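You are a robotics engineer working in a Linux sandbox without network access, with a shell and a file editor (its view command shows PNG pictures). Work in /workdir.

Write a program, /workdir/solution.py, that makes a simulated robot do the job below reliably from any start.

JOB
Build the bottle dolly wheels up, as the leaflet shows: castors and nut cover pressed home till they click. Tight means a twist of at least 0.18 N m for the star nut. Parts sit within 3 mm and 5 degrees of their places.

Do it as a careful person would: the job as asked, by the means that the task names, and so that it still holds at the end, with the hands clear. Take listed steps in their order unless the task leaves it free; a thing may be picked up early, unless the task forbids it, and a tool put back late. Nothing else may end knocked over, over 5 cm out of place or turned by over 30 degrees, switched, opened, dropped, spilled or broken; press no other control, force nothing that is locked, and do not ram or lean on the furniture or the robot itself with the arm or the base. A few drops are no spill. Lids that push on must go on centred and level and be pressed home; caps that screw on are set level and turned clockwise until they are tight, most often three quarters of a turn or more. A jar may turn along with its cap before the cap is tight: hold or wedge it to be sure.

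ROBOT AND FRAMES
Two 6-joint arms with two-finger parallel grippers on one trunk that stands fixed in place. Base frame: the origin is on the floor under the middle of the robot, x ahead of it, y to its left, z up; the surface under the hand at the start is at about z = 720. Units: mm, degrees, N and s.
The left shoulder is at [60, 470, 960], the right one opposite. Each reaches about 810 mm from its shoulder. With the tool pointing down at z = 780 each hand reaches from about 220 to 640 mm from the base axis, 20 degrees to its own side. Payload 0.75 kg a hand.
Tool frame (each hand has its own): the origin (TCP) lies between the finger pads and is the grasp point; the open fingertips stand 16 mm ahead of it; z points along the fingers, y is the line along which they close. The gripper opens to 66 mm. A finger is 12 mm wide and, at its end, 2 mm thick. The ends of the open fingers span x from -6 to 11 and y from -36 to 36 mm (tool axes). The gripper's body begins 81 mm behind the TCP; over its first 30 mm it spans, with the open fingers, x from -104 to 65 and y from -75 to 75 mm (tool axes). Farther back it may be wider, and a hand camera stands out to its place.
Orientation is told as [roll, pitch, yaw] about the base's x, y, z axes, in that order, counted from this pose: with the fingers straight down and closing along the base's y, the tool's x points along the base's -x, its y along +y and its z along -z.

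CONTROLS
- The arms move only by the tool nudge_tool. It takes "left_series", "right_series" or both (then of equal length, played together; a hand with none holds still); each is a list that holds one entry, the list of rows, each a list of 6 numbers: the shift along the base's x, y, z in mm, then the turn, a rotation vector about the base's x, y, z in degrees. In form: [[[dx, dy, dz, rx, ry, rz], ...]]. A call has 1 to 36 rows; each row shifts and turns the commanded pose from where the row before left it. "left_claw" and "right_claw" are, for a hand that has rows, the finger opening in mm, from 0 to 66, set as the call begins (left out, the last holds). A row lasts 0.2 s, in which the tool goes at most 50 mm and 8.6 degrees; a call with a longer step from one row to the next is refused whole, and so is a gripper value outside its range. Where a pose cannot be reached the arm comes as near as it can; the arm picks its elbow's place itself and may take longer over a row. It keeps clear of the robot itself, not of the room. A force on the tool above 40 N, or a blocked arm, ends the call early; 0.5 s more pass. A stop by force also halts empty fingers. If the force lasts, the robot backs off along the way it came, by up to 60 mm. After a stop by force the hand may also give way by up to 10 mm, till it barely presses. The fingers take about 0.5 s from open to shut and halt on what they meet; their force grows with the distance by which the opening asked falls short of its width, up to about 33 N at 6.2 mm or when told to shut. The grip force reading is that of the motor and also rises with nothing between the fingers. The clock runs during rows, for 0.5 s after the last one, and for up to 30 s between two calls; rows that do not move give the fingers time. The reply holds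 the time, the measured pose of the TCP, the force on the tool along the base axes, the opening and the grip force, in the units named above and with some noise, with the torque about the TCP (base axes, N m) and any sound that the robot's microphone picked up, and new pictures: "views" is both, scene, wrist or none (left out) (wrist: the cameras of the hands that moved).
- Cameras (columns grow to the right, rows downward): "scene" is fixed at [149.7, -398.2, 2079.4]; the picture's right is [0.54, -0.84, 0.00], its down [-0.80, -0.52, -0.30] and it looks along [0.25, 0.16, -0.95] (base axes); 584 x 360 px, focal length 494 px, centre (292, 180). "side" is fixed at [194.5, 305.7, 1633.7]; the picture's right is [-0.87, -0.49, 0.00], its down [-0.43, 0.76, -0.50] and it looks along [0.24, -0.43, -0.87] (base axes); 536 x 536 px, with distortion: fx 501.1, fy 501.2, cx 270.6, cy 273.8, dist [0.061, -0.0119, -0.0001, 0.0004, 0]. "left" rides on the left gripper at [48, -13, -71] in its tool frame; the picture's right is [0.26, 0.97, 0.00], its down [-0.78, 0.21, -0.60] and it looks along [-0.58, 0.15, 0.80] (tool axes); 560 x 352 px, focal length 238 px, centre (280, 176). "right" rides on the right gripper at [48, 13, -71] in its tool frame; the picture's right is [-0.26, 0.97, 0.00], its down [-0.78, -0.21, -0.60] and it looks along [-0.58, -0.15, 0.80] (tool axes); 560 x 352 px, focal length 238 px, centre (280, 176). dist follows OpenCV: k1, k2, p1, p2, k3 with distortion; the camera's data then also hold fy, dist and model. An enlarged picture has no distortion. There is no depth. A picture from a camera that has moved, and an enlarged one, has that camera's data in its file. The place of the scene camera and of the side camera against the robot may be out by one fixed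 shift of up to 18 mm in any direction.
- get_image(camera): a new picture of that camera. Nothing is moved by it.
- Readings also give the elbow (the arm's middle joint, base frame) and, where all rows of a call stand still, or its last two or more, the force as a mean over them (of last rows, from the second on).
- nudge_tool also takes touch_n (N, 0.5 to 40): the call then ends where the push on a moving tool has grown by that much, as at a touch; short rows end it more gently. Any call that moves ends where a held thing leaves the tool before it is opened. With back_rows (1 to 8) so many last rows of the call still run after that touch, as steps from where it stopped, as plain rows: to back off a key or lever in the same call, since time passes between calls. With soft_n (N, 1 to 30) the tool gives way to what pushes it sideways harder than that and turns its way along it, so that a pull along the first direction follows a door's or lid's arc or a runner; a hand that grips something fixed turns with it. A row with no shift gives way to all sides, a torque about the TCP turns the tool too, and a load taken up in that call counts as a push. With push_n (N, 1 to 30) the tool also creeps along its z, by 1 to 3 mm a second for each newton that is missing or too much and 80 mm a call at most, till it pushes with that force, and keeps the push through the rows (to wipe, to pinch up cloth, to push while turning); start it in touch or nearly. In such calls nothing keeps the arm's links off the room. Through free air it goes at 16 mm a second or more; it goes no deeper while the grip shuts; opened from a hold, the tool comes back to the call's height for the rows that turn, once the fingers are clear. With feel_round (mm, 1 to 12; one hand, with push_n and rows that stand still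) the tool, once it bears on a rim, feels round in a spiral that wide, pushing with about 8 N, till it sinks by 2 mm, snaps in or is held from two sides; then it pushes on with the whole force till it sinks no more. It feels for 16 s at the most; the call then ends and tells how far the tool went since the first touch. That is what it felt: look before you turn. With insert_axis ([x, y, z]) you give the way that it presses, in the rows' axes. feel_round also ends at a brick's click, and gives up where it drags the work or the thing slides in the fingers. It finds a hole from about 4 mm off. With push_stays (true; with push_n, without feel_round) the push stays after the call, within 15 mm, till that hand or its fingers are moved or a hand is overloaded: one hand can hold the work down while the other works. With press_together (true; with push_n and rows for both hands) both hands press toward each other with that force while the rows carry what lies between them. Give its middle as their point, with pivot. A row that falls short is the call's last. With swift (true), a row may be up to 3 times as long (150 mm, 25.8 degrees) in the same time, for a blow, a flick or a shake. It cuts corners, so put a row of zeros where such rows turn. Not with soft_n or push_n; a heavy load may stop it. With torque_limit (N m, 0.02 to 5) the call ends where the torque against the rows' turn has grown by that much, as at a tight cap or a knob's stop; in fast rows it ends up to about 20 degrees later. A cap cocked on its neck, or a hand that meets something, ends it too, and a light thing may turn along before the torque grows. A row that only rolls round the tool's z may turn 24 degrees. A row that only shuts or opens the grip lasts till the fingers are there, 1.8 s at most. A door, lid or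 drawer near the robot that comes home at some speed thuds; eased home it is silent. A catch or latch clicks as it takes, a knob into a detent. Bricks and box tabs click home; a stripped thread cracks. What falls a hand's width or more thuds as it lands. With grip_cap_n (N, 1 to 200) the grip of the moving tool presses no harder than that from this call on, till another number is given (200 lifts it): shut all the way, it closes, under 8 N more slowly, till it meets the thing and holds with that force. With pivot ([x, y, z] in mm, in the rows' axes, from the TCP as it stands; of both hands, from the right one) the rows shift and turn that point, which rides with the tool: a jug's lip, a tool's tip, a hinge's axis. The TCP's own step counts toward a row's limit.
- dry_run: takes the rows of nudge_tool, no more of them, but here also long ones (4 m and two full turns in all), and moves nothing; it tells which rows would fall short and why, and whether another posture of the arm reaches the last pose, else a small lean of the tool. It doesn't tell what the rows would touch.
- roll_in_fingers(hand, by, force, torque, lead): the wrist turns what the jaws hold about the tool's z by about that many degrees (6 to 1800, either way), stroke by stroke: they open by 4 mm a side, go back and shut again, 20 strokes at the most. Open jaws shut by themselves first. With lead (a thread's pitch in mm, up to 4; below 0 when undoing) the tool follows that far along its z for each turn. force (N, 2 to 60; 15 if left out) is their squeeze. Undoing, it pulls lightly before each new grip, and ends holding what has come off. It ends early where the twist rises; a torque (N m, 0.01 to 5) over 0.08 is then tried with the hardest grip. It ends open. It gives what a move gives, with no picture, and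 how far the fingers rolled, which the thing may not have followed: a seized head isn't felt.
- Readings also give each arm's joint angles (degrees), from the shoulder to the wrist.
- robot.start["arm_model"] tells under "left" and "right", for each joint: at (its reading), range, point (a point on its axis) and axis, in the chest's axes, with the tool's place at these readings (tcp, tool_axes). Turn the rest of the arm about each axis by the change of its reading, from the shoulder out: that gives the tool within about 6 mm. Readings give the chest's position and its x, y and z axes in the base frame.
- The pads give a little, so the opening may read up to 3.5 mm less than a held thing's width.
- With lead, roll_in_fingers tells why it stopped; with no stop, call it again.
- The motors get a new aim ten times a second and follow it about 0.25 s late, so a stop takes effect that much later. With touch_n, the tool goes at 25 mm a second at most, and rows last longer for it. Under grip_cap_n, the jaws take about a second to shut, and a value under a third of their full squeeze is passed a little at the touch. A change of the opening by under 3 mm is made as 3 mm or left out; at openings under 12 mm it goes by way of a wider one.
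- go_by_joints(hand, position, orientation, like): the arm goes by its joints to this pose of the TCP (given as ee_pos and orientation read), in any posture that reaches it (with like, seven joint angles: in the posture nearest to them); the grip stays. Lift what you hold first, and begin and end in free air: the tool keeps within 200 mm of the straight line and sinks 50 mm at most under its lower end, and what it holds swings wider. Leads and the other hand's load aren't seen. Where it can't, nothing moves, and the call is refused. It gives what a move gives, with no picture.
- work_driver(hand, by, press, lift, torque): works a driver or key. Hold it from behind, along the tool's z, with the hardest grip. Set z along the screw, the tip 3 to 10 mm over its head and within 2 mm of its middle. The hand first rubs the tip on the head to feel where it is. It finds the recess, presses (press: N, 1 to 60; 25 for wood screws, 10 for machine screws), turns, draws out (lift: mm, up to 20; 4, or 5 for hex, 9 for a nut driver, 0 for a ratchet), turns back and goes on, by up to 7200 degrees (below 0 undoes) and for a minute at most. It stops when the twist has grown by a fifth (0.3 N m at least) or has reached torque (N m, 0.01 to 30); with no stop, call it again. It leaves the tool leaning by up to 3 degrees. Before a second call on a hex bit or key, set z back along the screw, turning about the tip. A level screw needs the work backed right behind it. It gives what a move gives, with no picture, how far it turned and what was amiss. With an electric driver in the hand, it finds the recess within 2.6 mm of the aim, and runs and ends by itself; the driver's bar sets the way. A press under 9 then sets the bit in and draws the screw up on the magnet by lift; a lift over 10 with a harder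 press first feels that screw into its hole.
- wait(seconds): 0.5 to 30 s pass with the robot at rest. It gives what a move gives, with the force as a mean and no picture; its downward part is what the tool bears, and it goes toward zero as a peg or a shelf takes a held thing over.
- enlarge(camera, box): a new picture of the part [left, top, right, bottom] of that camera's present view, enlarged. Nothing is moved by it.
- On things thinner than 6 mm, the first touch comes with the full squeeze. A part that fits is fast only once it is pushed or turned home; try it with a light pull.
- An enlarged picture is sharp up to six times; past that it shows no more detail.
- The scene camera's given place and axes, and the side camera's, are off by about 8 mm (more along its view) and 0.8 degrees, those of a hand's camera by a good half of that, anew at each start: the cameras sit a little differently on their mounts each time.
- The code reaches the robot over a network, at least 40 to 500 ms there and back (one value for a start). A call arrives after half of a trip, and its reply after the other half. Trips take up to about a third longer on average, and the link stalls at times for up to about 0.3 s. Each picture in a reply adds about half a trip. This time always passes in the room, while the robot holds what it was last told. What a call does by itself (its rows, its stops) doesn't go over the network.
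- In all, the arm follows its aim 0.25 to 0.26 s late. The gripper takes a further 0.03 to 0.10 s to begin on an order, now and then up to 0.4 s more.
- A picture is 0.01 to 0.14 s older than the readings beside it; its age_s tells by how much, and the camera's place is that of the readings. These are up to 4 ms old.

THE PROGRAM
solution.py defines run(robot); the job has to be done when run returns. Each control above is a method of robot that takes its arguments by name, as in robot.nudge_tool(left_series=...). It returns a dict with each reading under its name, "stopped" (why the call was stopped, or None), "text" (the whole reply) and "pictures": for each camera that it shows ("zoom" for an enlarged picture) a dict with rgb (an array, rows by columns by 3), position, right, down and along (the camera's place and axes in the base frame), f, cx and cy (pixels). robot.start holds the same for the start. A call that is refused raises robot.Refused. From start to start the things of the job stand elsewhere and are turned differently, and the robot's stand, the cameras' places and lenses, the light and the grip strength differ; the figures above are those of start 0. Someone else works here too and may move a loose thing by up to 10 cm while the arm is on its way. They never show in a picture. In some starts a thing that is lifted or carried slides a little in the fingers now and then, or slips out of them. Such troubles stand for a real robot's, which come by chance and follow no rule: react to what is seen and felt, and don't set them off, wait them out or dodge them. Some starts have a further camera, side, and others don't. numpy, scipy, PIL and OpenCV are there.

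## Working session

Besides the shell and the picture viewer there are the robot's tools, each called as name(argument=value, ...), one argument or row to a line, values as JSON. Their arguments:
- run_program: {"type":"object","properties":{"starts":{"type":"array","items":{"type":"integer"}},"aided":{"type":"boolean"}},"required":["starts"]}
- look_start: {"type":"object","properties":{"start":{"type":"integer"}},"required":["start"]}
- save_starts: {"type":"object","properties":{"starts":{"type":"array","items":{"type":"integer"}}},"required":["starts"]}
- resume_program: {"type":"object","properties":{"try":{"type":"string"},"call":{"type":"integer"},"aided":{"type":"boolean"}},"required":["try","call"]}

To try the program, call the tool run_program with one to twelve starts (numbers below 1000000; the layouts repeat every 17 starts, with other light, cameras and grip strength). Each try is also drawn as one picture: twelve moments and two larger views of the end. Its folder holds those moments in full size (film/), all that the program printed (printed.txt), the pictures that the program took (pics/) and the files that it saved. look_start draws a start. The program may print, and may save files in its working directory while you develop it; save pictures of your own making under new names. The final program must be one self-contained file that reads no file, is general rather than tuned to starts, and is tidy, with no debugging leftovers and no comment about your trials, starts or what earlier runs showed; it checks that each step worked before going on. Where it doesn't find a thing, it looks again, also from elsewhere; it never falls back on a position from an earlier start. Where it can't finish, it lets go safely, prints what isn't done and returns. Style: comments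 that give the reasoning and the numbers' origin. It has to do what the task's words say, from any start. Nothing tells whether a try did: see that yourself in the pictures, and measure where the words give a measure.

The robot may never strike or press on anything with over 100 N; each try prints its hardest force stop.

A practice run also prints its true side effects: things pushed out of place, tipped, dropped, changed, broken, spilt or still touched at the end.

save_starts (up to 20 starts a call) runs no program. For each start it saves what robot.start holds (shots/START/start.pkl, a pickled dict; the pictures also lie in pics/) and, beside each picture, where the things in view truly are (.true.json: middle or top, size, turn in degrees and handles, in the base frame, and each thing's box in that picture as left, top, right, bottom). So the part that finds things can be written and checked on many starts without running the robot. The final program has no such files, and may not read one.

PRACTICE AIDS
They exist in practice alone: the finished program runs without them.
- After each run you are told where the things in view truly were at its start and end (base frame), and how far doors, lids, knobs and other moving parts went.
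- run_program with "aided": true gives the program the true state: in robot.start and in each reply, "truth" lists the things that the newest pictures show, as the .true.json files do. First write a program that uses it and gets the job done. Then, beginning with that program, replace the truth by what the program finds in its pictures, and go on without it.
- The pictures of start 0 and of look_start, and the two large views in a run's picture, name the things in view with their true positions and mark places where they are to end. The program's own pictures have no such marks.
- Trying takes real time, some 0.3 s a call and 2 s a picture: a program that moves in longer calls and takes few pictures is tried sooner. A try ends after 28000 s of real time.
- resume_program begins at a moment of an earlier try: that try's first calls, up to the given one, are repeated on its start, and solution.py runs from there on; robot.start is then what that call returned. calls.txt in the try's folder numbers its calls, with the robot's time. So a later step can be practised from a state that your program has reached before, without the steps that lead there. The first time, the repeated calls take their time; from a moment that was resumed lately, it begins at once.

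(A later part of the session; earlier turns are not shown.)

```bash
cd /workdir; cat src/j_dolly.py
```

```text
# ---------------------------------------------------------------------------------------------
# The dolly as far as it is built: where it stands, and bringing parts to their seats on it.
# ---------------------------------------------------------------------------------------------

class Seat:
    """A place for a part: its pose on the member that bears it, and the point of the part that has
    to find the way in. That point first touches at the height mouth above its place; it is known
    to be in when it is lower than entered and less than slack aside. A part that is held far from
    that point tips when it is held up, and so seems lower by give mm for each newton."""

    def __init__(self, kind, bearer, at, mouth, entered, slack=4.0, point=(0, 0, 0), give=0.0):
        self.kind, self.bearer, self.at, self.point = kind, bearer, at, np.array(point)
        self.mouth, self.entered, self.slack, self.give = mouth, entered, slack, give
        self.part = None


class Builder(Handler):
    def __init__(self, robot):
        super().__init__(robot)
        self.hub = Thing(HUB, pose())
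        self.members = [self.hub]  # with poses in the dolly's frame

    @property
    def dolly(self):
        return next(thing for thing in self.things if thing.kind.name in ('hub', 'dolly'))

    def mounted(self, kind):
        return [member for member in self.members if member.kind is kind]

    def target(self, seat, like=None):
        """A seat's pose; for a part that may be turned anyhow, with the turn of like."""
        where = self.dolly.pose @ seat.bearer.pose @ seat.at
        return where if like is None or seat.kind.repeats == 1 else nearest_turn(where, like, 0)

    def rebuild(self):
        dolly = self.dolly
        dolly.kind = assembly([(member.kind, member.pose) for member in self.members])
        dolly.shape = dolly.kind.shape

    def misfit(self, thing, seat):
        """The shift and turn by which a part is off a seat."""
        return offset(thing.pose, self.target(seat, thing.pose), seat.point)

    def engaged(self, thing, seat, push=0.0):
        off = self.misfit(thing, seat)
        return (np.linalg.norm(off[:2]) < seat.slack and -4 < off[2] < seat.entered - seat.give * push
                and np.linalg.norm(off[3:5]) < 15)

    def seated(self, thing, seat):
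        """The task allows 3 mm and 5 degrees."""
        off = offset(thing.pose, self.target(seat, thing.pose), thing.shape.centre)
        return np.linalg.norm(off[:2]) < 3 and abs(off[2]) < 3 and np.linalg.norm(off[3:]) < 4.5

    def track(self, hand, seat):
        """Refits the dolly in a picture of a seat's surroundings, and then by itself the member
        that bears the seat, as each has some play. Returns the dolly's sighting. The end of one
        arm is enough to follow a dolly that has stayed put, but not one that has turned."""
        dolly, reach = self.dolly, 50 + seat.kind.shape.radius
        picture = hand.picture(place(self.target(seat), seat.point) + box((-reach, reach), (-reach, reach), (0,)))
        picture = picture.behind(self.in_the_way(picture, dolly.centre, dolly.shape.radius, dolly))
        level = dolly.at_rest
        whole = fit(picture, dolly.shape, dolly.pose, (3, 3, 1, 0.1, 0.1, 0.4), level, 2.5)
        # Pressing may have shifted it by some mm, and screwing turned it.
        steps = [(*shift, 0, 0, 0, 0) for radius in (4, 9) for shift in circle(radius, step=180 / radius + 15)[1:]]
        steps += [(0, 0, 0, 0, 0, turn) for turn in (-4, 4, -9, 9, -15, 15)]
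        for step in steps:
            if whole.weakest > 0.6 or whole.seen < GLIMPSE / 2:
                break
            spread = (6, 6, 1, 0.1, 0.1, 1.5 + abs(step[5]))
            sighting = fit(picture, dolly.shape, moved(dolly.pose, np.array(step), np.zeros(3)), spread, level, 3.5)
            whole = max(whole, sighting, key=lambda s: s.score * (s.seen > whole.seen / 2))
        if convincing(whole, GLIMPSE):
            dolly.pose = whole.pose
            self.refit(picture, seat.bearer)
        return whole

    def sight(self, hand, seat):
        """Brings the dolly's pose up to date, however far it has moved within the picture."""
        return (convincing(self.track(hand, seat), GLIMPSE)
                or self.locate(hand, self.dolly) and convincing(self.track(hand, seat), GLIMPSE))

    def refit(self, picture, member):
        frame = self.dolly.pose
        view = picture.behind([(m.shape, frame @ m.pose) for m in self.members if m is not member])
        sighting = fit(view, member.shape, frame @ member.pose, (1.5, 1.5, 0.02, 0.02, 0.02, 1), capture=2.5)
        if convincing(sighting):
            member.pose = inv(frame) @ sighting.pose

    def best_spot(self):
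        """Where to build: the right hand must reach the middle upright, to press and turn there;
        the dolly must be free to turn; and the nearer to the left hand the better. Other people's
        things may lie beyond the place where the hub was found."""
        spots = box(np.arange(250, 620, 5), np.arange(-220, 150, 5), (TABLE,))
        # The table's edge is not seen, but it is no farther off than the trays' near corners.
        edge = min(place(t.pose, t.shape.hull)[:, 0].min() for t in self.all(TRAY) + self.all(RACK))
        room = np.min([cKDTree(place(t.pose, t.shape.skin)[:, :2]).query(spots[:, :2])[0]
                       for t in self.things if t not in (self.dolly, self.left.load, self.right.load)], 0) - DOLLY_RADIUS
        right, left = (np.linalg.norm((spots - SHOULDERS[side])[:, :2], axis=1) for side in ('right', 'left'))
        front = max(edge - 10, 235) + ARM_RADIUS + SOCKET_X
        shortfalls = [22 - room, right - 555, front - spots[:, 0], spots[:, 0] - max(self.first_x, front) - 15]
        return spots[np.argmin(left + sum(np.maximum(s, 0) ** 2 for s in shortfalls) / 4)]

    def slide(self, hand, goal, rise=-2):
        """With the fingers on the dolly, slides and turns it on the table. As a rule they bear down
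        a little, so as not to lift an arm off its peg."""
        dolly = self.dolly
        start, grip = dolly.pose, inv(dolly.pose) @ hand.tool
        change = offset(goal, start, np.zeros(3)) * [1, 1, 0, 0, 0, 1]
        count = int(max(np.linalg.norm(change[:3]) / 10, abs(change[5]) / 5)) + 1
        hand.follow([hand.joints(shifted(moved(start, change * k / count, np.zeros(3)), rise * UP) @ grip)
                     for k in range(1, count + 1)], pace=12, rest=1)
        dolly.pose = moved(start, offset(hand.tool @ inv(grip), start, np.zeros(3)) * [1, 1, 0, 0, 0, 1], np.zeros(3))

    def vantages(self, hand, seat, tool):
        """Postures near a tool pose from which the camera sees a seat past the load."""
        bearer = self.dolly.pose @ seat.bearer.pose
        marks = place(bearer, thinned(seat.bearer.shape.points, 150))
        weights = 1 / (30 + np.linalg.norm(marks - place(self.target(seat), seat.point), axis=1))
        options = []
        for radius, angle, height in itertools.product((35, 60, 85, 115), range(0, 360, 30), (0, 30, 60)):
            there = shifted(tool, rz(angle) @ [radius, 0, height])
            if np.isfinite(hand.strain(there)):
                view = View(hand.lens, there @ hand.mount, hand.fingers(there) + [(hand.load.shape, there @ hand.hold)])
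                seen = np.average(view.shows(marks), weights=weights)
                options.append(((radius + height) / 600 - seen + 0.2 * hand.strain(there), hand.joints(there)))
        return (q for _, q in sorted(options, key=lambda option: option[0]) if self.room(hand, q) > 8)

    def take_aim(self, hand, seat, target):
        """Looks at the seat from beside it, and at the load."""
        over = shifted(target, (seat.mouth + 30) * UP) @ inv(hand.hold)
        for q in itertools.islice(self.vantages(hand, seat, over), 0, 9, 4):
            self.go(hand, q, 2)
            held = self.measure_hold(hand)
            if self.sight(hand, seat) and held:
                return
        raise Lost(self.dolly) if held else Setback(f'the {seat.kind.name} is not to be seen in the fingers')

    def hover(self, hand, seat, target, aside):
        """Brings the load 4 mm over its seat's mouth, and aside of it by so much outward from the
        shoulder and to the left. Looks from there correct the aim. Returns the step down to the mouth."""
        outward = unit((target[:3, 3] - SHOULDERS[hand.side]) * [1, 1, 0])
        bias = aside[0] * outward + aside[1] * np.cross(UP, outward)
        for _ in range(3):
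            mouth = shifted(self.target(seat, target), seat.mouth * UP + bias) @ inv(hand.hold)
            if np.linalg.norm(mouth[:3, 3] - hand.tool[:3, 3]) > 30:
                self.go(hand, hand.joints(shifted(mouth, 25 * UP)))
            step = hand.line_up(mouth, -UP, 4, place(hand.hold, seat.point))
            self.measure_hold(hand)
            sighting = self.track(hand, seat)
            if sighting.seen > 0.14 and not convincing(sighting, GLIMPSE):
                self.lift(hand, 25)
                raise Lost(self.dolly)
            off = self.misfit(hand.load, seat)[:3] - bias
            if np.linalg.norm(off[:2] - outward[:2] * (off @ outward) / 2) < 0.8:
                break
        return unit(step) * max(off[2] - seat.mouth, 0)

    def enter(self, hand, seat, target, aside):
        """Lowers the load a little way into its seat, and returns whether it went in. The load may
        tip in the fingers instead, so a look has to tell how far it has got."""
        for step in (self.hover(hand, seat, target, aside) - (seat.mouth - seat.entered + 3) * UP, -3 * UP):
            hand.check(hand.shift(step, pace=2.5))
            if hand.clicked:
                return True
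            if self.misfit(hand.load, seat)[2] > seat.entered + 1.8:
                break
            self.measure_hold(hand)
            self.track(hand, seat)
            if self.engaged(hand.load, seat, max(hand.force[2] - 2.5, 0)):  # friction reads as 2.5 N
                return True
        self.lift(hand, 12)
        return False

    def insert(self, hand, seat, target, short=0.5):
        """Gets the load into the mouth of its seat. A hand that is held up slides away from its
        shoulder as its aim sinks on; so it starts a little short."""
        if self.engaged(hand.load, seat):
            return
        for attempt, aside in enumerate(((0, 0), (0, 0), (1.5, 0), (-1.5, 0), (0, 1.2), (0, -1.2), (3, 0), (-3, 0))):
            if attempt % 4 == 0:
                self.take_aim(hand, seat, target)
            if self.enter(hand, seat, target, np.subtract(aside, (short, 0))):
                return
        raise Setback(f'the {seat.kind.name} would not go onto its seat')

    def lower(self, hand, seat):
        hand.check(hand.shift(-UP * (self.misfit(hand.load, seat)[2] + 2), pace=4))

    def bear_on(self, hand, seat, grip):
        """With the tool at this pose in its frame, presses a part down ever harder till it clicks,
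        or till the fingers have slid past it. About three quarters of the push arrive."""
        start = hand.tool @ inv(grip)
        for push in range(16, 53, 6):
            part = hand.tool @ inv(grip)
            target = self.target(seat, part)
            height = offset(part, target, seat.point)[2]
            if hand.clicked or height < -3 or not hand.press([shifted(target, height * UP) @ grip], push):
                break
        # A push is never quite upright, and the dolly slides along with it.
        self.dolly.pose = shifted(self.dolly.pose, (hand.tool @ inv(grip) - start)[:3, 3] * [1, 1, 0])

    def count_in(self, thing, seat, where):
        seat.part = Thing(thing.kind, inv(self.dolly.pose) @ where)
        self.things.remove(thing)
        self.members.append(seat.part)
        self.rebuild()

    def confirm(self, hand, thing, seat):
        """Checks by a look that a part that was let go sits on its seat, and counts it in."""
        thing.pose = self.target(seat, thing.pose)
        for fresh_view in (False, True):
            if fresh_view:
                self.view(hand, thing.centre, 110, hand.q)
            if self.locate(hand, thing) and self.sight(hand, seat) and self.seated(thing, seat):
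                where = self.target(seat, thing.pose)
                play = offset(thing.pose, where, seat.point) * [0.5, 0.5, 0, 0, 0, 1]
                return self.count_in(thing, seat, moved(where, play, seat.point))
        raise Lost(thing)
```

```bash
cd /workdir; cat src/k_job.py
```

```text
# ---------------------------------------------------------------------------------------------
# The job, in the leaflet's order. Each step starts from whatever state it finds, so that it can
# simply be called again after a setback.
# ---------------------------------------------------------------------------------------------

PARTS = {ARM: 5, PLATE: 1, NUT: 1, COVER: 1, CASTOR: 5}
PITCH = 2.5  # of the stud's thread, as measured
TIGHT = 0.27  # N m: half as much again as the task asks, for the error of the reading


class Job(Builder):
    def __init__(self, robot):
        super().__init__(robot)
        # An arm enters between the hub's wedges, whose tops are 21.4 above the slot's floor. The nut
        # sinks by only 1.5 before its thread holds it up, so it has to be well centred instead.
        self.seats = [Seat(ARM, self.hub, pose(axes=rz(72 * k)) @ pose([ARM_RADIUS, 0, 0]), 21.4, 16.5,
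                           point=(-46.2, 0, 5.2), give=0.7) for k in range(5)]
        self.seats += [Seat(PLATE, self.hub, pose(DECK * UP), 24, 19.8),
                       Seat(NUT, self.hub, pose((DECK + 15) * UP), 9, 10, slack=1.7)]
        self.vacated = []  # places in the tray that arms have left

    def free(self, kind):
        return [seat for seat in self.seats if seat.kind is kind and not seat.part]

    def take_stock(self):
        """Finds the castor tray with its parts, and the arm tray. The arms wait for the left hand."""
        self.search(RACK, 1, [(430, -380, 170)])
        self.search(TRAY, 1, [(430, 230, 170)])
        rack = self.all(RACK)[0]
        for kind in (PLATE, NUT, COVER):
            self.search(kind, 1, [(*rack.centre[:2], 140)])
        # Fallen castors have rolled round the block.
        self.search(CASTOR, 5, [(*place(rack.pose, (x, y, 0))[:2], 115) for x in (160, -60) for y in (110, -110)])
        # The leaflet stands behind the castor tray and whatever lies beyond it.
        far = max(place(inv(rack.pose) @ t.pose, t.shape.hull)[:, 0].max() for t in [rack] + self.all(CASTOR))
        self.wall, self.floor = rack.pose @ pose([far + 12, 60, 0]), TABLE

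    def find_again(self, thing):
        """Finds a thing that was dropped or moved. Someone else moves a thing by 10 cm at the most."""
        near = [(*thing.centre[:2], 130)]
        if thing is self.dolly:
            others = [t for t in self.things if t is not thing]
            self.things = list(others)
            try:
                self.search(thing.kind, 1, near)
                thing.pose = thing.kind.nearest_twin(self.things[-1].pose, thing.pose)
            finally:
                self.things = others + [thing]
            return
        hand = min((h for h in (self.left, self.right) if not h.load), key=lambda h: np.linalg.norm(h.tool[:3, 3] - thing.centre))
        for seat in self.free(thing.kind):  # it may have fallen onto its seat
            if np.linalg.norm(self.misfit(thing, seat)[:2]) < 12:
                thing.pose = self.target(seat, thing.pose)
                thing.stray = True
                if self.inspect(hand, thing, thorough=True):
                    return
        if thing in self.things:
            self.things.remove(thing)
        known = self.all(thing.kind)
        self.search(thing.kind, PARTS[thing.kind] - len(self.mounted(thing.kind)), near)
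        for found in self.all(thing.kind):
            found.stray |= found not in known

    def site_hub(self, turn=None):
        """Moves the bare hub to the best spot, with this turn or with any."""
        hand, hub, spot = self.right, self.dolly, self.best_spot()
        if turn is None and not hand.load and np.linalg.norm(spot - hub.pose[:3, 3]) < 12:
            return
        turns = range(-60, 61, 15) if turn is None else wrap(turn, 72) + np.array([0, -72, 72])
        self.move(hand, [hub], BY_STUD, [pose(spot, rz(heading(hub.pose[:3, 0]) + t)) for t in turns])
        if not self.inspect(hand, hub):
            raise Lost(hub)

    def bearing(self, hand, seat):
        """How far round the dolly a seat is from facing a hand's shoulder."""
        centre = self.dolly.pose[:3, 3]
        return wrap(heading(self.target(seat)[:3, 3] - centre) - heading(SHOULDERS[hand.side] - centre))

    def effort(self, hand, seat, grips, frame):
        """How strained a hand is at a seat when the dolly has the pose frame: with its load, or
        else with the best of these grips."""
        tools, costs = (inv(hand.hold)[None], 0) if hand.load else (grips.tools, grips.costs)
        turns = (0,) if seat.kind.repeats == 1 else np.arange(0, 360, 30)
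        ends = frame @ seat.bearer.pose @ seat.at @ pose(axes=rz(turns))[:, None] @ tools
        # It is cramped by the robot's deck on the one side, and by the leaflet on the other.
        leaflet = (inv(self.wall @ pose(axes=ry(WALL_LEAN))) @ ends)[..., 0, :] @ np.c_[PALM.hull, [1] * len(PALM.hull)].T
        cramped = (np.maximum(260 - ends[..., 0, 3], 0) + 2 * np.maximum(leaflet.max(-1) + 15, 0)) / 8
        return np.min(hand.strain(ends) + hand.strain(shifted(ends, 50 * UP)) + cramped + costs)

    def swing_dolly(self, turn):
        """Slides the dolly to its best spot and turns it by up to this much. It is taken by an arm
        or, if none is in reach, by the stud, which may slip in the fingers."""
        dolly = self.dolly
        by_arm = Grips(30, 44, [(arm.pose @ tool, cost) for arm in self.mounted(ARM)
                                for tool, cost in zip(BY_WAIST.tools, BY_WAIST.costs)])
        for grips, most in [(by_arm, 108), (by_arm, 72), (BY_STUD, 108), (by_arm, 36)]:
            if grips is BY_STUD and self.mounted(PLATE):
                continue
            goal = pose(self.best_spot(), rz(np.clip(turn, -most, most)) @ dolly.pose[:3, :3])
            choices = [(self.choose(hand, dolly, grips, [goal]), hand) for hand in (self.left, self.right) if not hand.load]
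            for _, hand in sorted((c for c in choices if c[0]), key=lambda c: c[0][0]):
                self.park(self.other(hand))
                self.grasp(hand, [dolly], grips, [goal])
                hand.load = None
                self.slide(hand, goal, 2 if grips is BY_STUD else -2)
                self.let_go(hand)
                if not self.inspect(hand, dolly):
                    raise Lost(dolly)
                return
        raise Setback('the dolly cannot be turned')

    def offer(self, hand, kind, grips):
        """The free seat that a hand can best fill; the dolly is moved if there is none."""
        seats = self.free(kind)
        for seat in seats:
            if any(self.engaged(thing, seat) for thing in self.all(kind)):
                return seat
        for _ in range(5):
            efforts = [self.effort(hand, seat, grips, self.dolly.pose) for seat in seats]
            spot, axes = self.best_spot(), self.dolly.pose[:3, :3]
            least, turn = min((abs(turn) / 150 + self.effort(hand, seat, grips, pose(spot, rz(turn) @ axes)), turn)
                              for turn in range(-180, 180, 6) for seat in seats)
            if min(efforts) < max(2, least + 0.5):
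                return seats[np.argmin(efforts + np.abs([self.bearing(hand, seat) for seat in seats]) / 1000)]
            if self.mounted(ARM):
                self.swing_dolly(turn)
            else:
                self.site_hub(turn)
        raise Setback(f'no seat for the {kind.name} is in reach')

    def fetch(self, hand, seat, grips, things=None):
        """Gets a part for a seat into the fingers. One that is part way onto its seat is taken
        where it is."""
        if not hand.load:
            self.park(self.other(hand))
            things = [t for t in self.all(seat.kind) if self.engaged(t, seat)] or things or self.all(seat.kind)
            turns = (0,) if seat.kind.repeats == 1 else range(0, 360, 30)
            self.grasp(hand, things, grips, [self.target(seat) @ pose(axes=rz(turn)) for turn in turns])
            if not self.engaged(hand.load, seat):
                self.vacated += [hand.load.pose] * (seat.kind is ARM)
                self.lift(hand)

    def bring_nearer(self, hand):
        """Moves an arm that is too far off for a proper grip to a place that another has left."""
        places = [where for where in self.vacated if self.vacant(ARM.shape, where, hand.load)]
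        if not places:
            raise Setback('no arm is in reach')
        self.move(hand, self.all(ARM), ANYHOW, places[:2])

    def lay_arm(self):
        """Lays an arm on its peg, and with it turns the hub so that the next slot is in reach."""
        hand = self.left
        if hand.load and hand.grips is ANYHOW:
            self.bring_nearer(hand)
        seat = self.offer(hand, ARM, BY_SIDES)
        try:
            self.fetch(hand, seat, BY_SIDES)
        except NoGrip:
            self.bring_nearer(hand)
            self.fetch(hand, seat, BY_SIDES)
        arm = hand.load
        self.insert(hand, seat, self.target(seat), short=1.5)
        self.lower(hand, seat)
        turns = [self.bearing(hand, other) for other in self.free(ARM) if other is not seat]
        turn = min(turns, key=abs) if turns else 0
        spot, grip = self.best_spot(), inv(self.dolly.pose) @ hand.tool
        goals = [pose(spot, rz(np.clip(turn, -rest, rest) - turn) @ self.dolly.pose[:3, :3]) for rest in range(36, 110, 6)]
        for goal in [goal for goal in goals if hand.strain(goal @ grip) < 1.5][:1]:
            self.slide(hand, goal)
        self.let_go(hand)
        self.confirm(hand, arm, seat)
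        self.seats.append(Seat(CASTOR, seat.part, pose([SOCKET_X, 0, DECK - STEM]), STEM, STEM - 4.5))

    def lay_plate(self):
        hand = self.right
        seat = self.offer(hand, PLATE, BY_BOSS)
        self.fetch(hand, seat, BY_BOSS)
        plate = hand.load
        self.insert(hand, seat, self.handiest(hand, seat))
        self.lower(hand, seat)
        self.let_go(hand)
        self.confirm(hand, plate, seat)

    def twist(self, hand, seat, span, push):
        """Turns the held nut clockwise by up to span, and returns whether it got tight. The hand
        bears down, so that friction holds the dolly; that gives some 0.5 N m before the dolly turns
        along, and so spares the thread. A nut that runs free reads up to 0.15 N m, the wrist's friction."""
        axis, tool, angle, torques = self.target(seat)[:3, 3], hand.tool, 0, [0.15]
        while angle < span:
            excess = torques[-1] - min(np.median(torques), 0.2)
            angles = np.linspace(angle, min(angle + (12 if excess > 0.12 else 40), span), 6)
            path = [shifted(turned(tool, -a * UP, axis), -PITCH * a / 360 * UP) for a in angles]
            hand.check(hand.press(path, push + 8 * (excess > 0.12), pace=20))
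            angle, torques = angles[-1], torques + [hand.moment[2]]
            if max(min(torques[-2:]), torques[-1] - 0.2) - min(np.median(torques), 0.2) > TIGHT:
                return True
        return False

    def screw_nut(self):
        hand, (nut,) = self.right, self.all(NUT)
        seat = self.offer(hand, NUT, UPRIGHT)
        if not self.engaged(nut, seat):
            # A nut that lay near the robot is held aslant. Its thread is only started that way.
            self.fetch(hand, seat, BY_FLANGE)
            self.insert(hand, seat, self.handiest(hand, seat, -140))
            self.twist(hand, seat, 60, 9)
        for _ in range(7):  # it takes three turns, and the wrist makes nearly one at a time
            if hand.load:
                self.let_go(hand, 25)
            rolls = hand.joints(nut.pose @ UPRIGHT.tools)[:, 5]
            wound_back = UPRIGHT.only(zip(UPRIGHT.tools, np.abs(rolls + 155) / 20))
            self.grasp(hand, [nut], wound_back)
            self.measure_hold(hand)
            if not self.sight(hand, seat) or np.linalg.norm(self.misfit(nut, seat)[:2]) > 4:
                raise Setback('the star nut is not on the stud')
            if self.twist(hand, seat, 160 - hand.q[5], 16):
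                self.let_go(hand)
                self.confirm(hand, nut, seat)
                self.seats.append(Seat(COVER, seat.part, pose(14.5 * UP), 6.5, 4.3, slack=2.5))
                return
        raise Setback('the star nut does not get tight')

    def snap_in(self, hand, seat, grips, things=None):
        """Puts a part on its seat and presses it home: in the fingers or, if it slides in them, from
        above. The click tells that it is home."""
        self.fetch(hand, seat, grips, things)
        part, tips = hand.load, ON_TOP[seat.kind]
        self.insert(hand, seat, self.handiest(hand, seat))
        self.bear_on(hand, seat, inv(hand.hold))
        if not hand.clicked:
            self.let_go(hand)
            part.pose = shifted(self.target(seat, part.pose), seat.entered / 2 * UP)
            if not self.inspect(hand, part) or not self.sight(hand, seat):
                raise Lost(part)
            choice = self.engaged(part, seat) and self.choose(hand, part, tips)
            if choice:
                self.reach_for(hand, part, tips, choice[1])
                hand.shift(-TIP_GAP * UP, pace=2.5)
                self.bear_on(hand, seat, backed(choice[1], -TIP_GAP))
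        if hand.clicked:
            self.count_in(part, seat, self.target(seat, part.pose))
        self.let_go(hand)
        if not seat.part:
            raise Setback(f'the {part.kind.name} does not click')

    def fit_cover(self):
        hand = self.right
        seat = self.offer(hand, COVER, UPRIGHT)
        try:
            self.fetch(hand, seat, BY_RIM)
        except NoGrip:
            self.drag(hand, *self.all(COVER), BY_RIM)
        self.snap_in(hand, seat, BY_RIM)

    def clearings(self, castor):
        """Poses for a castor in the open: on the block or in the other half of its tray, whichever is
        handier. It can rest on an ear, on its back, or on its wheel and stem; the two nearest of these
        attitudes are offered."""
        spots = np.vstack([box((-50, -75, -100), (-45, 0, 45), (TRAY_FLOOR,)), box((72,), (-45, 0, 45), (24,))])
        costs, spots = np.abs(spots[:, 1]) / 5, place(self.all(RACK)[0].pose, spots)
        costs += np.abs(spots[:, 0] - 390) / 2
        for other in self.all(CASTOR):
            costs += (other is not castor) * 3 * np.maximum(95 - np.linalg.norm(spots - other.centre, axis=1), 0)
        spot = spots[np.argmin(costs)]
        rests = sorted((rx(90), rx(-90), ry(-94), ry(65)), key=lambda rest: -rest[2] @ castor.pose[2, :3])
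        return [pose(spot - [*(axes @ castor.shape.centre)[:2], (castor.shape.hull @ axes[2]).min()], axes)
                for axes in yawed(30, rests[:2])]

    def next_castor(self):
        """The castor that is the least trouble, the hand that picks it up, and its grips. One that
        lies is taken by its stem and passed to the other hand; if its stem is hard to get at, it is
        first moved into the open."""
        options = []
        for hand, castor in itertools.product((self.left, self.right), self.all(CASTOR)):
            begun = [seat for seat in self.free(CASTOR) if self.engaged(castor, seat)]
            for grips, trouble in [(BY_EARS, 0), (BY_STEM, 6)] + [(grips, 11) for grips in ROUGH]:
                if trouble - 100 * len(begun) < min((option[0] for option in options), default=np.inf):
                    choice = self.choose(hand, castor, grips, self.clearings(castor) if grips in ROUGH else None)
                    if choice:
                        options.append((choice[0] + trouble - 100 * len(begun), castor, hand, grips))
        if not options:
            raise NoGrip('no castor can be gripped as it lies')
        return min(options, key=lambda option: option[0])[1:]

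    def fit_castor(self):
        holder = next((hand for hand in (self.left, self.right) if hand.load), None)
        castor, hand, grips = (holder.load, holder, holder.grips) if holder else self.next_castor()
        if grips in ROUGH:
            self.move(hand, [castor], grips, self.clearings(castor))
            grips = BY_STEM
        fitter = hand if grips is BY_EARS else self.other(hand)
        seat = self.offer(fitter, CASTOR, self.usable(hand, castor, grips) if grips is BY_EARS and not holder else BY_EARS)
        if grips is BY_STEM:
            if not hand.load:
                self.park(fitter)
                self.grasp(hand, [castor], BY_STEM)
                self.lift(hand)
            self.hand_over(hand, BY_EARS, self.target(seat))
        self.snap_in(fitter, seat, BY_EARS, [castor])

    def handiest(self, hand, seat, roll=0):
        """A seat's pose; for a round part, turned so that the wrist is nearest to a roll."""
        targets = self.target(seat) @ pose(axes=rz((0,) if seat.kind.repeats == 1 else np.arange(0, 360, 5)))
        tools = targets @ inv(hand.hold)
        return targets[np.argmin(hand.strain(tools) + np.abs(hand.joints(tools)[:, 5] - roll) / 100)]

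    def persist(self, step, *arguments):
        """Tries a step till it works, finding again whatever gets lost on the way."""
        lost = []
        for attempts_left in range(7, -1, -1):
            try:
                while lost:
                    self.find_again(lost[-1])
                    lost.pop()
                return step(*arguments)
            except (Setback, self.robot.Refused) as setback:
                if not attempts_left:
                    raise
                if isinstance(setback, Lost) and setback.thing not in lost:
                    lost.append(setback.thing)

    def add(self, kind, count):
        """Fits one more part of a kind, unless so many are on already."""
        steps = {ARM: self.lay_arm, PLATE: self.lay_plate, NUT: self.screw_nut, COVER: self.fit_cover,
                 CASTOR: self.fit_castor}
        if len(self.mounted(kind)) < count:
            steps[kind]()

    def work(self):
        self.persist(self.calibrate, self.right)
        self.persist(self.take_stock)
        self.persist(self.site_hub)
        self.persist(self.calibrate, self.left)
        self.persist(self.search, ARM, 5, [(*self.all(TRAY)[0].centre[:2], 140)])
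        for kind, count in PARTS.items():
            for k in range(count):
                self.persist(self.add, kind, k + 1)

    def withdraw(self, hand):
        """Leaves a load on its seat or in a tray, and takes the hand out of the way."""
        thing = hand.load
        if thing and any(self.engaged(thing, seat) for seat in self.free(thing.kind)):
            self.let_go(hand)
        elif thing:
            spots = [place(tray.pose, box((-90, -45), (-45, 0, 45), (TRAY_FLOOR,))) for tray in self.all(TRAY) + self.all(RACK)]
            spots = np.vstack(spots + [[*thing.source[:2, 3], place(thing.source, thing.shape.hull)[:, 2].min()]])
            turns = yawed(30, [rot(swing(hand.tool[:3, 2], -UP)) @ thing.pose[:3, :3]]) + [thing.source[:3, :3]]
            targets = [pose(spot - [0, 0, (thing.shape.hull @ axes[2]).min()], axes) for spot in spots for axes in turns]
            self.put_down(hand, [where for where in targets if self.vacant(thing.shape, where, thing)])
        self.park(hand)


def run(robot):
    job = Job(robot)
    try:
        job.work()
    except (Setback, robot.Refused) as setback:
        print('Cannot finish:', setback)
    for hand in (job.left, job.right):
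        try:
            job.withdraw(hand)
        except (Setback, robot.Refused) as setback:
            print(f'The {hand.side} hand stays where it is:', setback)
    missing = [f'{count - len(job.mounted(kind))} x {kind.name}' for kind, count in PARTS.items()
               if len(job.mounted(kind)) < count]
    print('Not fitted: ' + ', '.join(missing) if missing else 'The dolly is built.')
```

```bash
cd /workdir; cat dev/hooks.py dev/build.py dev/lg.sh dev/off.py dev/sub.py; echo ------; cat dev/hd1.py dev/hd2.py dev/hd3.py
```

```text
# ======================= dev hooks =======================
import pickle,time,os,sys
np.set_printoptions(linewidth=200,suppress=True,precision=2)
_LOG=open('dev.log','w'); _S=dict(n=0,t=0,pic=0,truth=None,keep=[])
def L(*a): print('[%d %.0f]'%(_S['n'],_S['t']),*a,file=_LOG,flush=True)
_print=print
def P(*a): _print(*a); L(*a)
class Spy:
    def __init__(s,robot): s._r=robot; s.start=robot.start; s.Refused=robot.Refused
    def __getattr__(s,name):
        f=getattr(s._r,name)
        def g(**kw):
            r=f(**kw); _S['n']+=1; _S['t']=r.get('t',_S['t']); _S['last']=r
            _S['z']=_S.get('z',0)+(name=='enlarge')
            for l in r.get('text','').split('\n'):
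                if name not in('enlarge','get_image') and not l.startswith(('left','right','t:','chest')) and l.strip(): L('TEXT',l[:200])
            if name not in('enlarge','get_image'):
                side='left' if 'left_series' in kw or kw.get('hand')=='left' else 'right'
                extra={k:v for k,v in kw.items() if not k.endswith('series')}
                rows=np.array(kw.get(side+'_series',[[[0]*6]])[0])
                L('  ',name[:5],side[0],len(rows),rows.sum(0).round(1),extra or '','->',r.get(side+'_ee_pos'),'F',r.get(side+'_wrist_force'),'M',r.get(side+'_moment'),'w',r.get(side+'_grip_width'),r.get('stopped') or '')
            return r
        return g
def draw(pic,shape,T,col=(255,0,0),im=None):
    if im is None: im=pic.rgb.copy()
    i=shape.visible_edges(place(inv(T),pic.pose[:3,3])); Q=place(T,shape.points[i])
    for u,ok in zip(pic.project(Q),pic.shows(Q)):
        if abs(u).max()<5000 and ok: cv2.circle(im,tuple(np.round(u*16).astype(int)),9,col,-1,cv2.LINE_AA,4)
    return im
def shot(pic,shape,s,tag):
    os.makedirs('fits',exist_ok=True); _S['pic']+=1
    im=draw(pic,shape,s.pose); txt='%d %s e%.2f w%.2f c%.2f s%.2f'%(_S['n'],tag,s.edges,s.weakest,s.colour,s.seen)
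    cv2.putText(im,txt,(4,22),0,0.75,(0,0,0),4);cv2.putText(im,txt,(4,22),0,0.75,(255,255,0),2)
    cv2.imwrite('fits/%03d_%s.jpg'%(_S['pic'],tag.replace(' ','_')),im[...,::-1])
    L('fit#%d'%_S['pic'],tag,'e%.2f w%.2f c%.2f s%.2f'%(s.edges,s.weakest,s.colour,s.seen),place(s.pose,shape.centre).round(1),'yaw %.1f tilt %.1f'%(heading(s.pose[:3,0]),angle_between(s.pose[:3,2],UP)),'px/mm %.1f'%pic.scale(place(s.pose,shape.centre)))
KINDS={k.name:k for k in list(globals().values()) if isinstance(k,Kind)}
def _name(shape): return next((k.name.split()[-1] for k in KINDS.values() if k.shape is shape),'dolly')
_ex=Lookout.examine
def _examine(self,picture,shape,*a,**k):
    s=_ex(self,picture,shape,*a,**k); shot(picture,shape,s,_name(shape)); return s
Lookout.examine=_examine
_pi=Picture.__init__
def _pinit(self,data,camera,blockers=()):
    _pi(self,data,camera,blockers); self.call=_S['n']
    with open('cams.pkl','ab') as f: pickle.dump((_S['n'],_S.get('z',0),camera,[(FINGERS.index(s),w) for s,w in blockers if s in FINGERS]),f)
Picture.__init__=_pinit
_ca=Calibration.add
def _cadd(self,*a):
    _ca(self,*a)
    if len(self.reads)>=9: L('cal',self.guess,'sd',np.sqrt(np.diag(self.covariance)),'misfit %.2f'%self.misfit)
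Calibration.add=_cadd
class _Pk(pickle.Pickler):
    def persistent_id(s,o):
        if isinstance(o,Spy): return 'robot'
        if isinstance(o,Kind) and o.name in KINDS: return 'K'+o.name
        if isinstance(o,Shape): return next(('S'+k.name for k in KINDS.values() if k.shape is o),None)
        if isinstance(o,type) and o.__name__ in globals() and globals()[o.__name__] is o and o.__module__==Spy.__module__: return 'C'+o.__name__
def checkpoint(job,tag):
    with open('ck_%d.pkl'%_S['n'],'wb') as f: _Pk(f).dump((job,{k:_S[k] for k in('n','t','pic')}))
    L('CHECKPOINT',tag,_S['n'])
def restore(robot,path):
    class U(pickle.Unpickler):
        def persistent_load(s,i): return robot if i=='robot' else KINDS[i[1:]] if i[0]=='K' else KINDS[i[1:]].shape if i[0]=='S' else globals()[i[1:]]
    job,st=U(open(path,'rb')).load(); _S.update(st)
    if not hasattr(job,'lens'): job.lens=dict(robot.start['pictures']['scene']) if 'scene' in robot.start.get('pictures',{}) else pickle.load(open('/workdir/shots/%s/start.pkl'%path.split('start')[1].split('/')[0],'rb'))['pictures']['scene']
    for t in job.things+job.members: t.__dict__.setdefault('failed',[]); t.__dict__.setdefault('stray',False)
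    for s in job.seats: s.__dict__.setdefault('give',0.7*(s.kind is ARM))
    for h in(job.left,job.right):
        h.calibrated=True
        if h.side+'_ee_pos' in robot.start: h.take(robot.start)
    return job
def truth(robot):
    return robot.get_image(camera='scene').get('truth') or []
_tk=Builder.track
def _track(self,hand,seat):
    global fit
    f=fit
    got=[]
    def g(view,shape,*a,**k):
        s=f(view,shape,*a,**k); got.append((view,shape,s)); return s
    fit=g
    try: r=_tk(self,hand,seat)
    finally: fit=f
    for k,(view,shape,s) in enumerate(got):
        if s is r or k==len(got)-1 and shape is not got[0][1]: shot(view,shape,s,'t_'+_name(shape)+('%d'%len(got) if len(got)>2 and s is r else ''))
    if hand.load and hand.load.kind is seat.kind: L('mis',self.misfit(hand.load,seat))
    return r
Builder.track=_track
def tr(robot,*names):
    for t in truth(robot):
        if any(n in t['name'] for n in names): L('TRUE',*[v for k,v in t.items() if k not in('box','size')])
_se=Builder.seated
def _seated(self,thing,seat):
    r=_se(self,thing,seat); L('SEATED',thing.kind.name,r,offset(thing.pose,self.target(seat,thing.pose),thing.shape.centre)); return r
Builder.seated=_seated
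_en=Builder.enter
def _enter(self,hand,seat,target,aside):
    l=self.lift; got=[]
    def lf(*a): got.append(self.misfit(hand.load,seat)); l(*a)
    self.lift=lf
    try: r=_en(self,hand,seat,target,aside)
    finally: del self.lift
    L('ENTER',seat.kind.name,aside,r,got[0] if got else self.misfit(hand.load,seat)); return r
Builder.enter=_enter
_si=Setback.__init__
def _sinit(self,*a): _si(self,*a); L('SETBACK',*a)
Setback.__init__=_sinit
def trace(cls,*names):
    for n in names:
        def w(f,n=n):
            def g(self,*a,**k):
                L('>',n,*[x.side if isinstance(x,Hand) else x.name if isinstance(x,Kind) else x.kind.name for x in a if isinstance(x,(Hand,Thing,Seat,Kind))]); r=f(self,*a,**k)
                if isinstance(r,(bool,np.bool_)): L('<',n,r)
                return r
            return g
        setattr(cls,n,w(getattr(cls,n)))
trace(Job,'grasp','take_aim','slide','let_go','put_down','confirm','find_again','swing_dolly','bring_nearer','hand_over','bear_on','move','drag','search','withdraw')
_st=Hand.line_up
def _settle(self,tool,way,d,point=(0,0,0),*a,**k):
    r=_st(self,tool,way,d,point,*a,**k); L('lined up',offset(tool,self.tool,np.array(point,float)),'step',r); return r
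Hand.line_up=_settle
_sh=Hand.shift
def _shift(self,*a,**k):
    t=self.tool; r=_sh(self,*a,**k); L('shifted',offset(self.tool,t,np.zeros(3))); return r
Hand.shift=_shift
_pe=Job.persist
def _persist(self,f,*a):
    t0=time.time(); c0=time.process_time(); n=_S['n']; _pe(self,f,*a)
    if _S['n']>n:
        name=f.__name__+' '+' '.join(x.side if isinstance(x,Hand) else x.name if isinstance(x,Kind) else str(x)[:3] for x in a)
        L('STEP',name,'%.0fs cpu %.0fs'%(time.time()-t0,time.process_time()-c0)); checkpoint(self,name)
Job.persist=_persist
def step(b,f,*a): b.persist(f,*a)
_run=run
def guarded(f,*a):
    import traceback
    try: return f(*a)
    except Exception as e:
        L('CRASH',traceback.format_exc()); _print('CRASH',repr(e)[:200],traceback.format_exc().strip().split('\n')[-3][:150])
def run(robot): guarded(_run,Spy(robot)); L('END cpu %.0f'%time.process_time())
import sys,glob
src=''.join(open(f).read() for f in sorted(glob.glob('/workdir/src/*.py')))
for f in sys.argv[1:]: src+=open(f if '/' in f else f'/workdir/dev/{f}.py').read()
open('/workdir/solution.py','w').write(src); compile(src,'solution.py','exec'); print(src.count('\n'),'lines')
#!/bin/bash
# lg.sh RUNPREFIX FROM TO [exclude-regex]
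d=$(ls -d /workdir/runs/$1* | tail -1)
awk -F'[][ ]' -v a=${2:-0} -v b=${3:-99999} '$2>=a && $2<=b' $d/dev.log | sed 's/  */ /g; s/ px\/mm.*//; s/^\[\([0-9]*\) [0-9]*\]/\1/; s/nudge \(. [0-9]*\) \[[^]]*\]/\1/' | grep -Ev "${4:-shifted|t_hub|^[0-9]* . 7 }" | cut -c1-${W:-130}
import os,sys,glob,json
_cwd=os.getcwd(); os.chdir('/tmp')
exec(''.join(open(f).read() for f in sorted(glob.glob('/workdir/src/*.py')))+open('/workdir/dev/hooks.py').read())
os.chdir(_cwd)
def rundir(r): return sorted(glob.glob('/workdir/runs/%s*'%r))[-1]
def zoomdata(r,n):
    d=json.load(open(rundir(r)+'/pics/%03d_zoom.json'%n)); d['rgb']=cv2.imread(rundir(r)+'/pics/%03d_zoom.png'%n)[...,::-1].copy(); return d
def loadck(r,n):
    class U(pickle.Unpickler):
        def persistent_load(s,i): return None if i=='robot' else KINDS[i[1:]] if i[0]=='K' else KINDS[i[1:]].shape if i[0]=='S' else globals()[i[1:]]
    return U(open(rundir(r)+'/ck_%d.pkl'%n,'rb')).load()[0]
def sheet(ims,cols,fn='/workdir/view/a.png',sc=1):
    if sc!=1: ims=[cv2.resize(i,None,fx=sc,fy=sc,interpolation=cv2.INTER_AREA if sc<1 else cv2.INTER_CUBIC) for i in ims]
    H=max(i.shape[0] for i in ims); W=max(i.shape[1] for i in ims)
    M=np.zeros(((len(ims)+cols-1)//cols*H,cols*W,3),np.uint8)
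    for k,im in enumerate(ims): M[k//cols*H:k//cols*H+im.shape[0],k%cols*W:k%cols*W+im.shape[1]]=im
    cv2.imwrite(fn,M[...,::-1])
def cams(r):
    out={}
    with open(rundir(r)+'/cams.pkl','rb') as f:
        while True:
            try: n,z,c,fi=pickle.load(f); out[n]=(z,c,fi)
            except EOFError: return out
def pic_of(r,n):
    C=cams(r); z,c,fi=C[n]; z-=min(v[0] for v in C.values())-1; F=sorted(glob.glob(rundir(r)+'/pics/*_zoom.json'),key=lambda f:int(os.path.basename(f).split('_')[0]))
    f=F[len(F)-len(C)+z-1]
    return Picture(zoomdata(r,int(os.path.basename(f).split('_')[0])),c,[(FINGERS[k],w) for k,w in fi])
def wire(pic,shape,T,im,col=(0,255,0)):
    for u in pic.project(place(T,shape.points[shape.visible_edges(place(inv(T),pic.pose[:3,3]))])):
        if abs(u).max()<5000: cv2.circle(im,tuple(np.round(u*16).astype(int)),12,col,-1,cv2.LINE_AA,4)
    return im
def sub(f,a,b,n=1):
    f='/workdir/src/'+[x for x in __import__('os').listdir('/workdir/src') if x.startswith(f)][0] if '/' not in f else f
    s=open(f).read(); assert s.count(a)==n,(f,a,s.count(a)); open(f,'w').write(s.replace(a,b))
def between(f,a,b,new):
    f='/workdir/src/'+[x for x in __import__('os').listdir('/workdir/src') if x.startswith(f)][0] if '/' not in f else f
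    s=open(f).read(); i=s.index(a); j=s.index(b,i) if b else len(s); open(f,'w').write(s[:i]+new+s[j:])
------
# data set of held castors: list of sequences of (run, call, picture data, camera, fingers, logged pose)
exec(open('/workdir/dev/off.py').read())
import re
out=[]
for d in sorted(glob.glob('/workdir/runs/046_*')):
    r=os.path.basename(d); C=cams(r); z0=min(v[0] for v in C.values())-1
    F=sorted(glob.glob(d+'/pics/*_zoom.json'),key=lambda f:int(os.path.basename(f).split('_')[0]))
    b=loadck(r,max(int(f.split('_')[-1][:-4]) for f in glob.glob(d+'/ck_*.pkl')))
    seq=None; seen=set(); contact=False
    for l in open(d+'/dev.log'):
        if '> grasp' in l or '> hand_over' in l or '> let_go' in l and seq and False: seq=None
        if 'ENTER castor' in l and seq: seq[-1]['enter']='True' in l
        m=re.match(r'\[(\d+) \d+\] fit#(\d+) castor e(\S+) .*\[(.*)\] yaw (\S+) tilt (\S+)',l)
        if not m or int(m[1]) not in C: continue
        n=int(m[1]); z,c,fi=C[n]
        if len(fi)<2 or n in seen: continue
        w=np.linalg.norm(fi[0][1][:3,3]-fi[1][1][:3,3]); tool=fi[0][1].copy(); tool[:3,3]=(fi[0][1][:3,3]+fi[1][1][:3,3])/2
        if np.linalg.norm(tool[:3,3]-c[:3,3])>100 or not 24<w<29.5: continue
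        side='right' if place(inv(tool),c[:3,3])[1]>0 else 'left'
        if seq is None: seq=[]; out.append(seq)
        seen.add(n); ctr=np.array(m[4].split(),float); R=rz(float(m[5]))
        seq.append(dict(run=r,n=n,file=int(os.path.basename(F[len(F)-len(C)+z-z0-1]).split('_')[0]),cam=c,fi=fi,tool=tool,side=side,white=getattr(b,side).lens.get('white'),
                        old=pose(ctr-R@CASTOR.shape.centre,R),tilt=float(m[6]),e=float(m[3])))
pickle.dump(out,open('/workdir/dev/held.pkl','wb')); print(len(out),sum(map(len,out)),[len(s) for s in out])
exec(open('/workdir/dev/off.py').read())
D=pickle.load(open('/workdir/dev/held.pkl','rb'))
def picof(e):
    d=zoomdata(e['run'],e['file']); d['white']=e['white']
    return Picture(d,e['cam'],[(FINGERS[k],w) for k,w in e['fi']])
exec(open('/workdir/dev/hd2.py').read())
WHEEL=Shape([s for s in CASTOR.model[0] if s[1] in('tyre','yellow')],spacing=1.0)
FORK=Shape([s for s in CASTOR.model[0] if s[1]=='dark'],spacing=2.0)
def fork_turn(picture, where):
    turns=np.arange(-30,30.1,0.2); edge=box((-12,),np.arange(-12,13),(25,))
    poses=where@pose(AXLE,ry(turns))@pose(-AXLE)
    light=sample(picture.smooth,picture.project(edge@np.swapaxes(poses[:,:3,:3],1,2)+poses[:,None,:3,3])).max(2)
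    light=np.minimum(light,1.1*picture.white.max()).mean(1)
    rise=np.convolve(light,np.r_[[1]*10,0,[-1]*10],'valid')/10
    k=rise.argmax(); return turns[10+k],rise[k]/np.percentile(light,30)
def est(p,tool,hold,mode):
    best=Sighting(pose())
    for step in [(0,0,0),(-3,0,4),(3,0,-4)]:
        g=tool@shifted(hold,step)
        s=fit(p.behind([(FORK,g)]),WHEEL,g,(3,3,3,2,2,2),capture=4)
        if s.score>best.score: best=s
    w=best.pose
    for _ in range(mode):
        t,c=fork_turn(p,w); w=w@turned(pose(),(0,t,0),AXLE)
        s=fit(p,CASTOR.shape,w,(2,2,2,2,2,2),capture=0); w=s.pose
    t2,c=fork_turn(p,w)
    return s,best,t2,c
```

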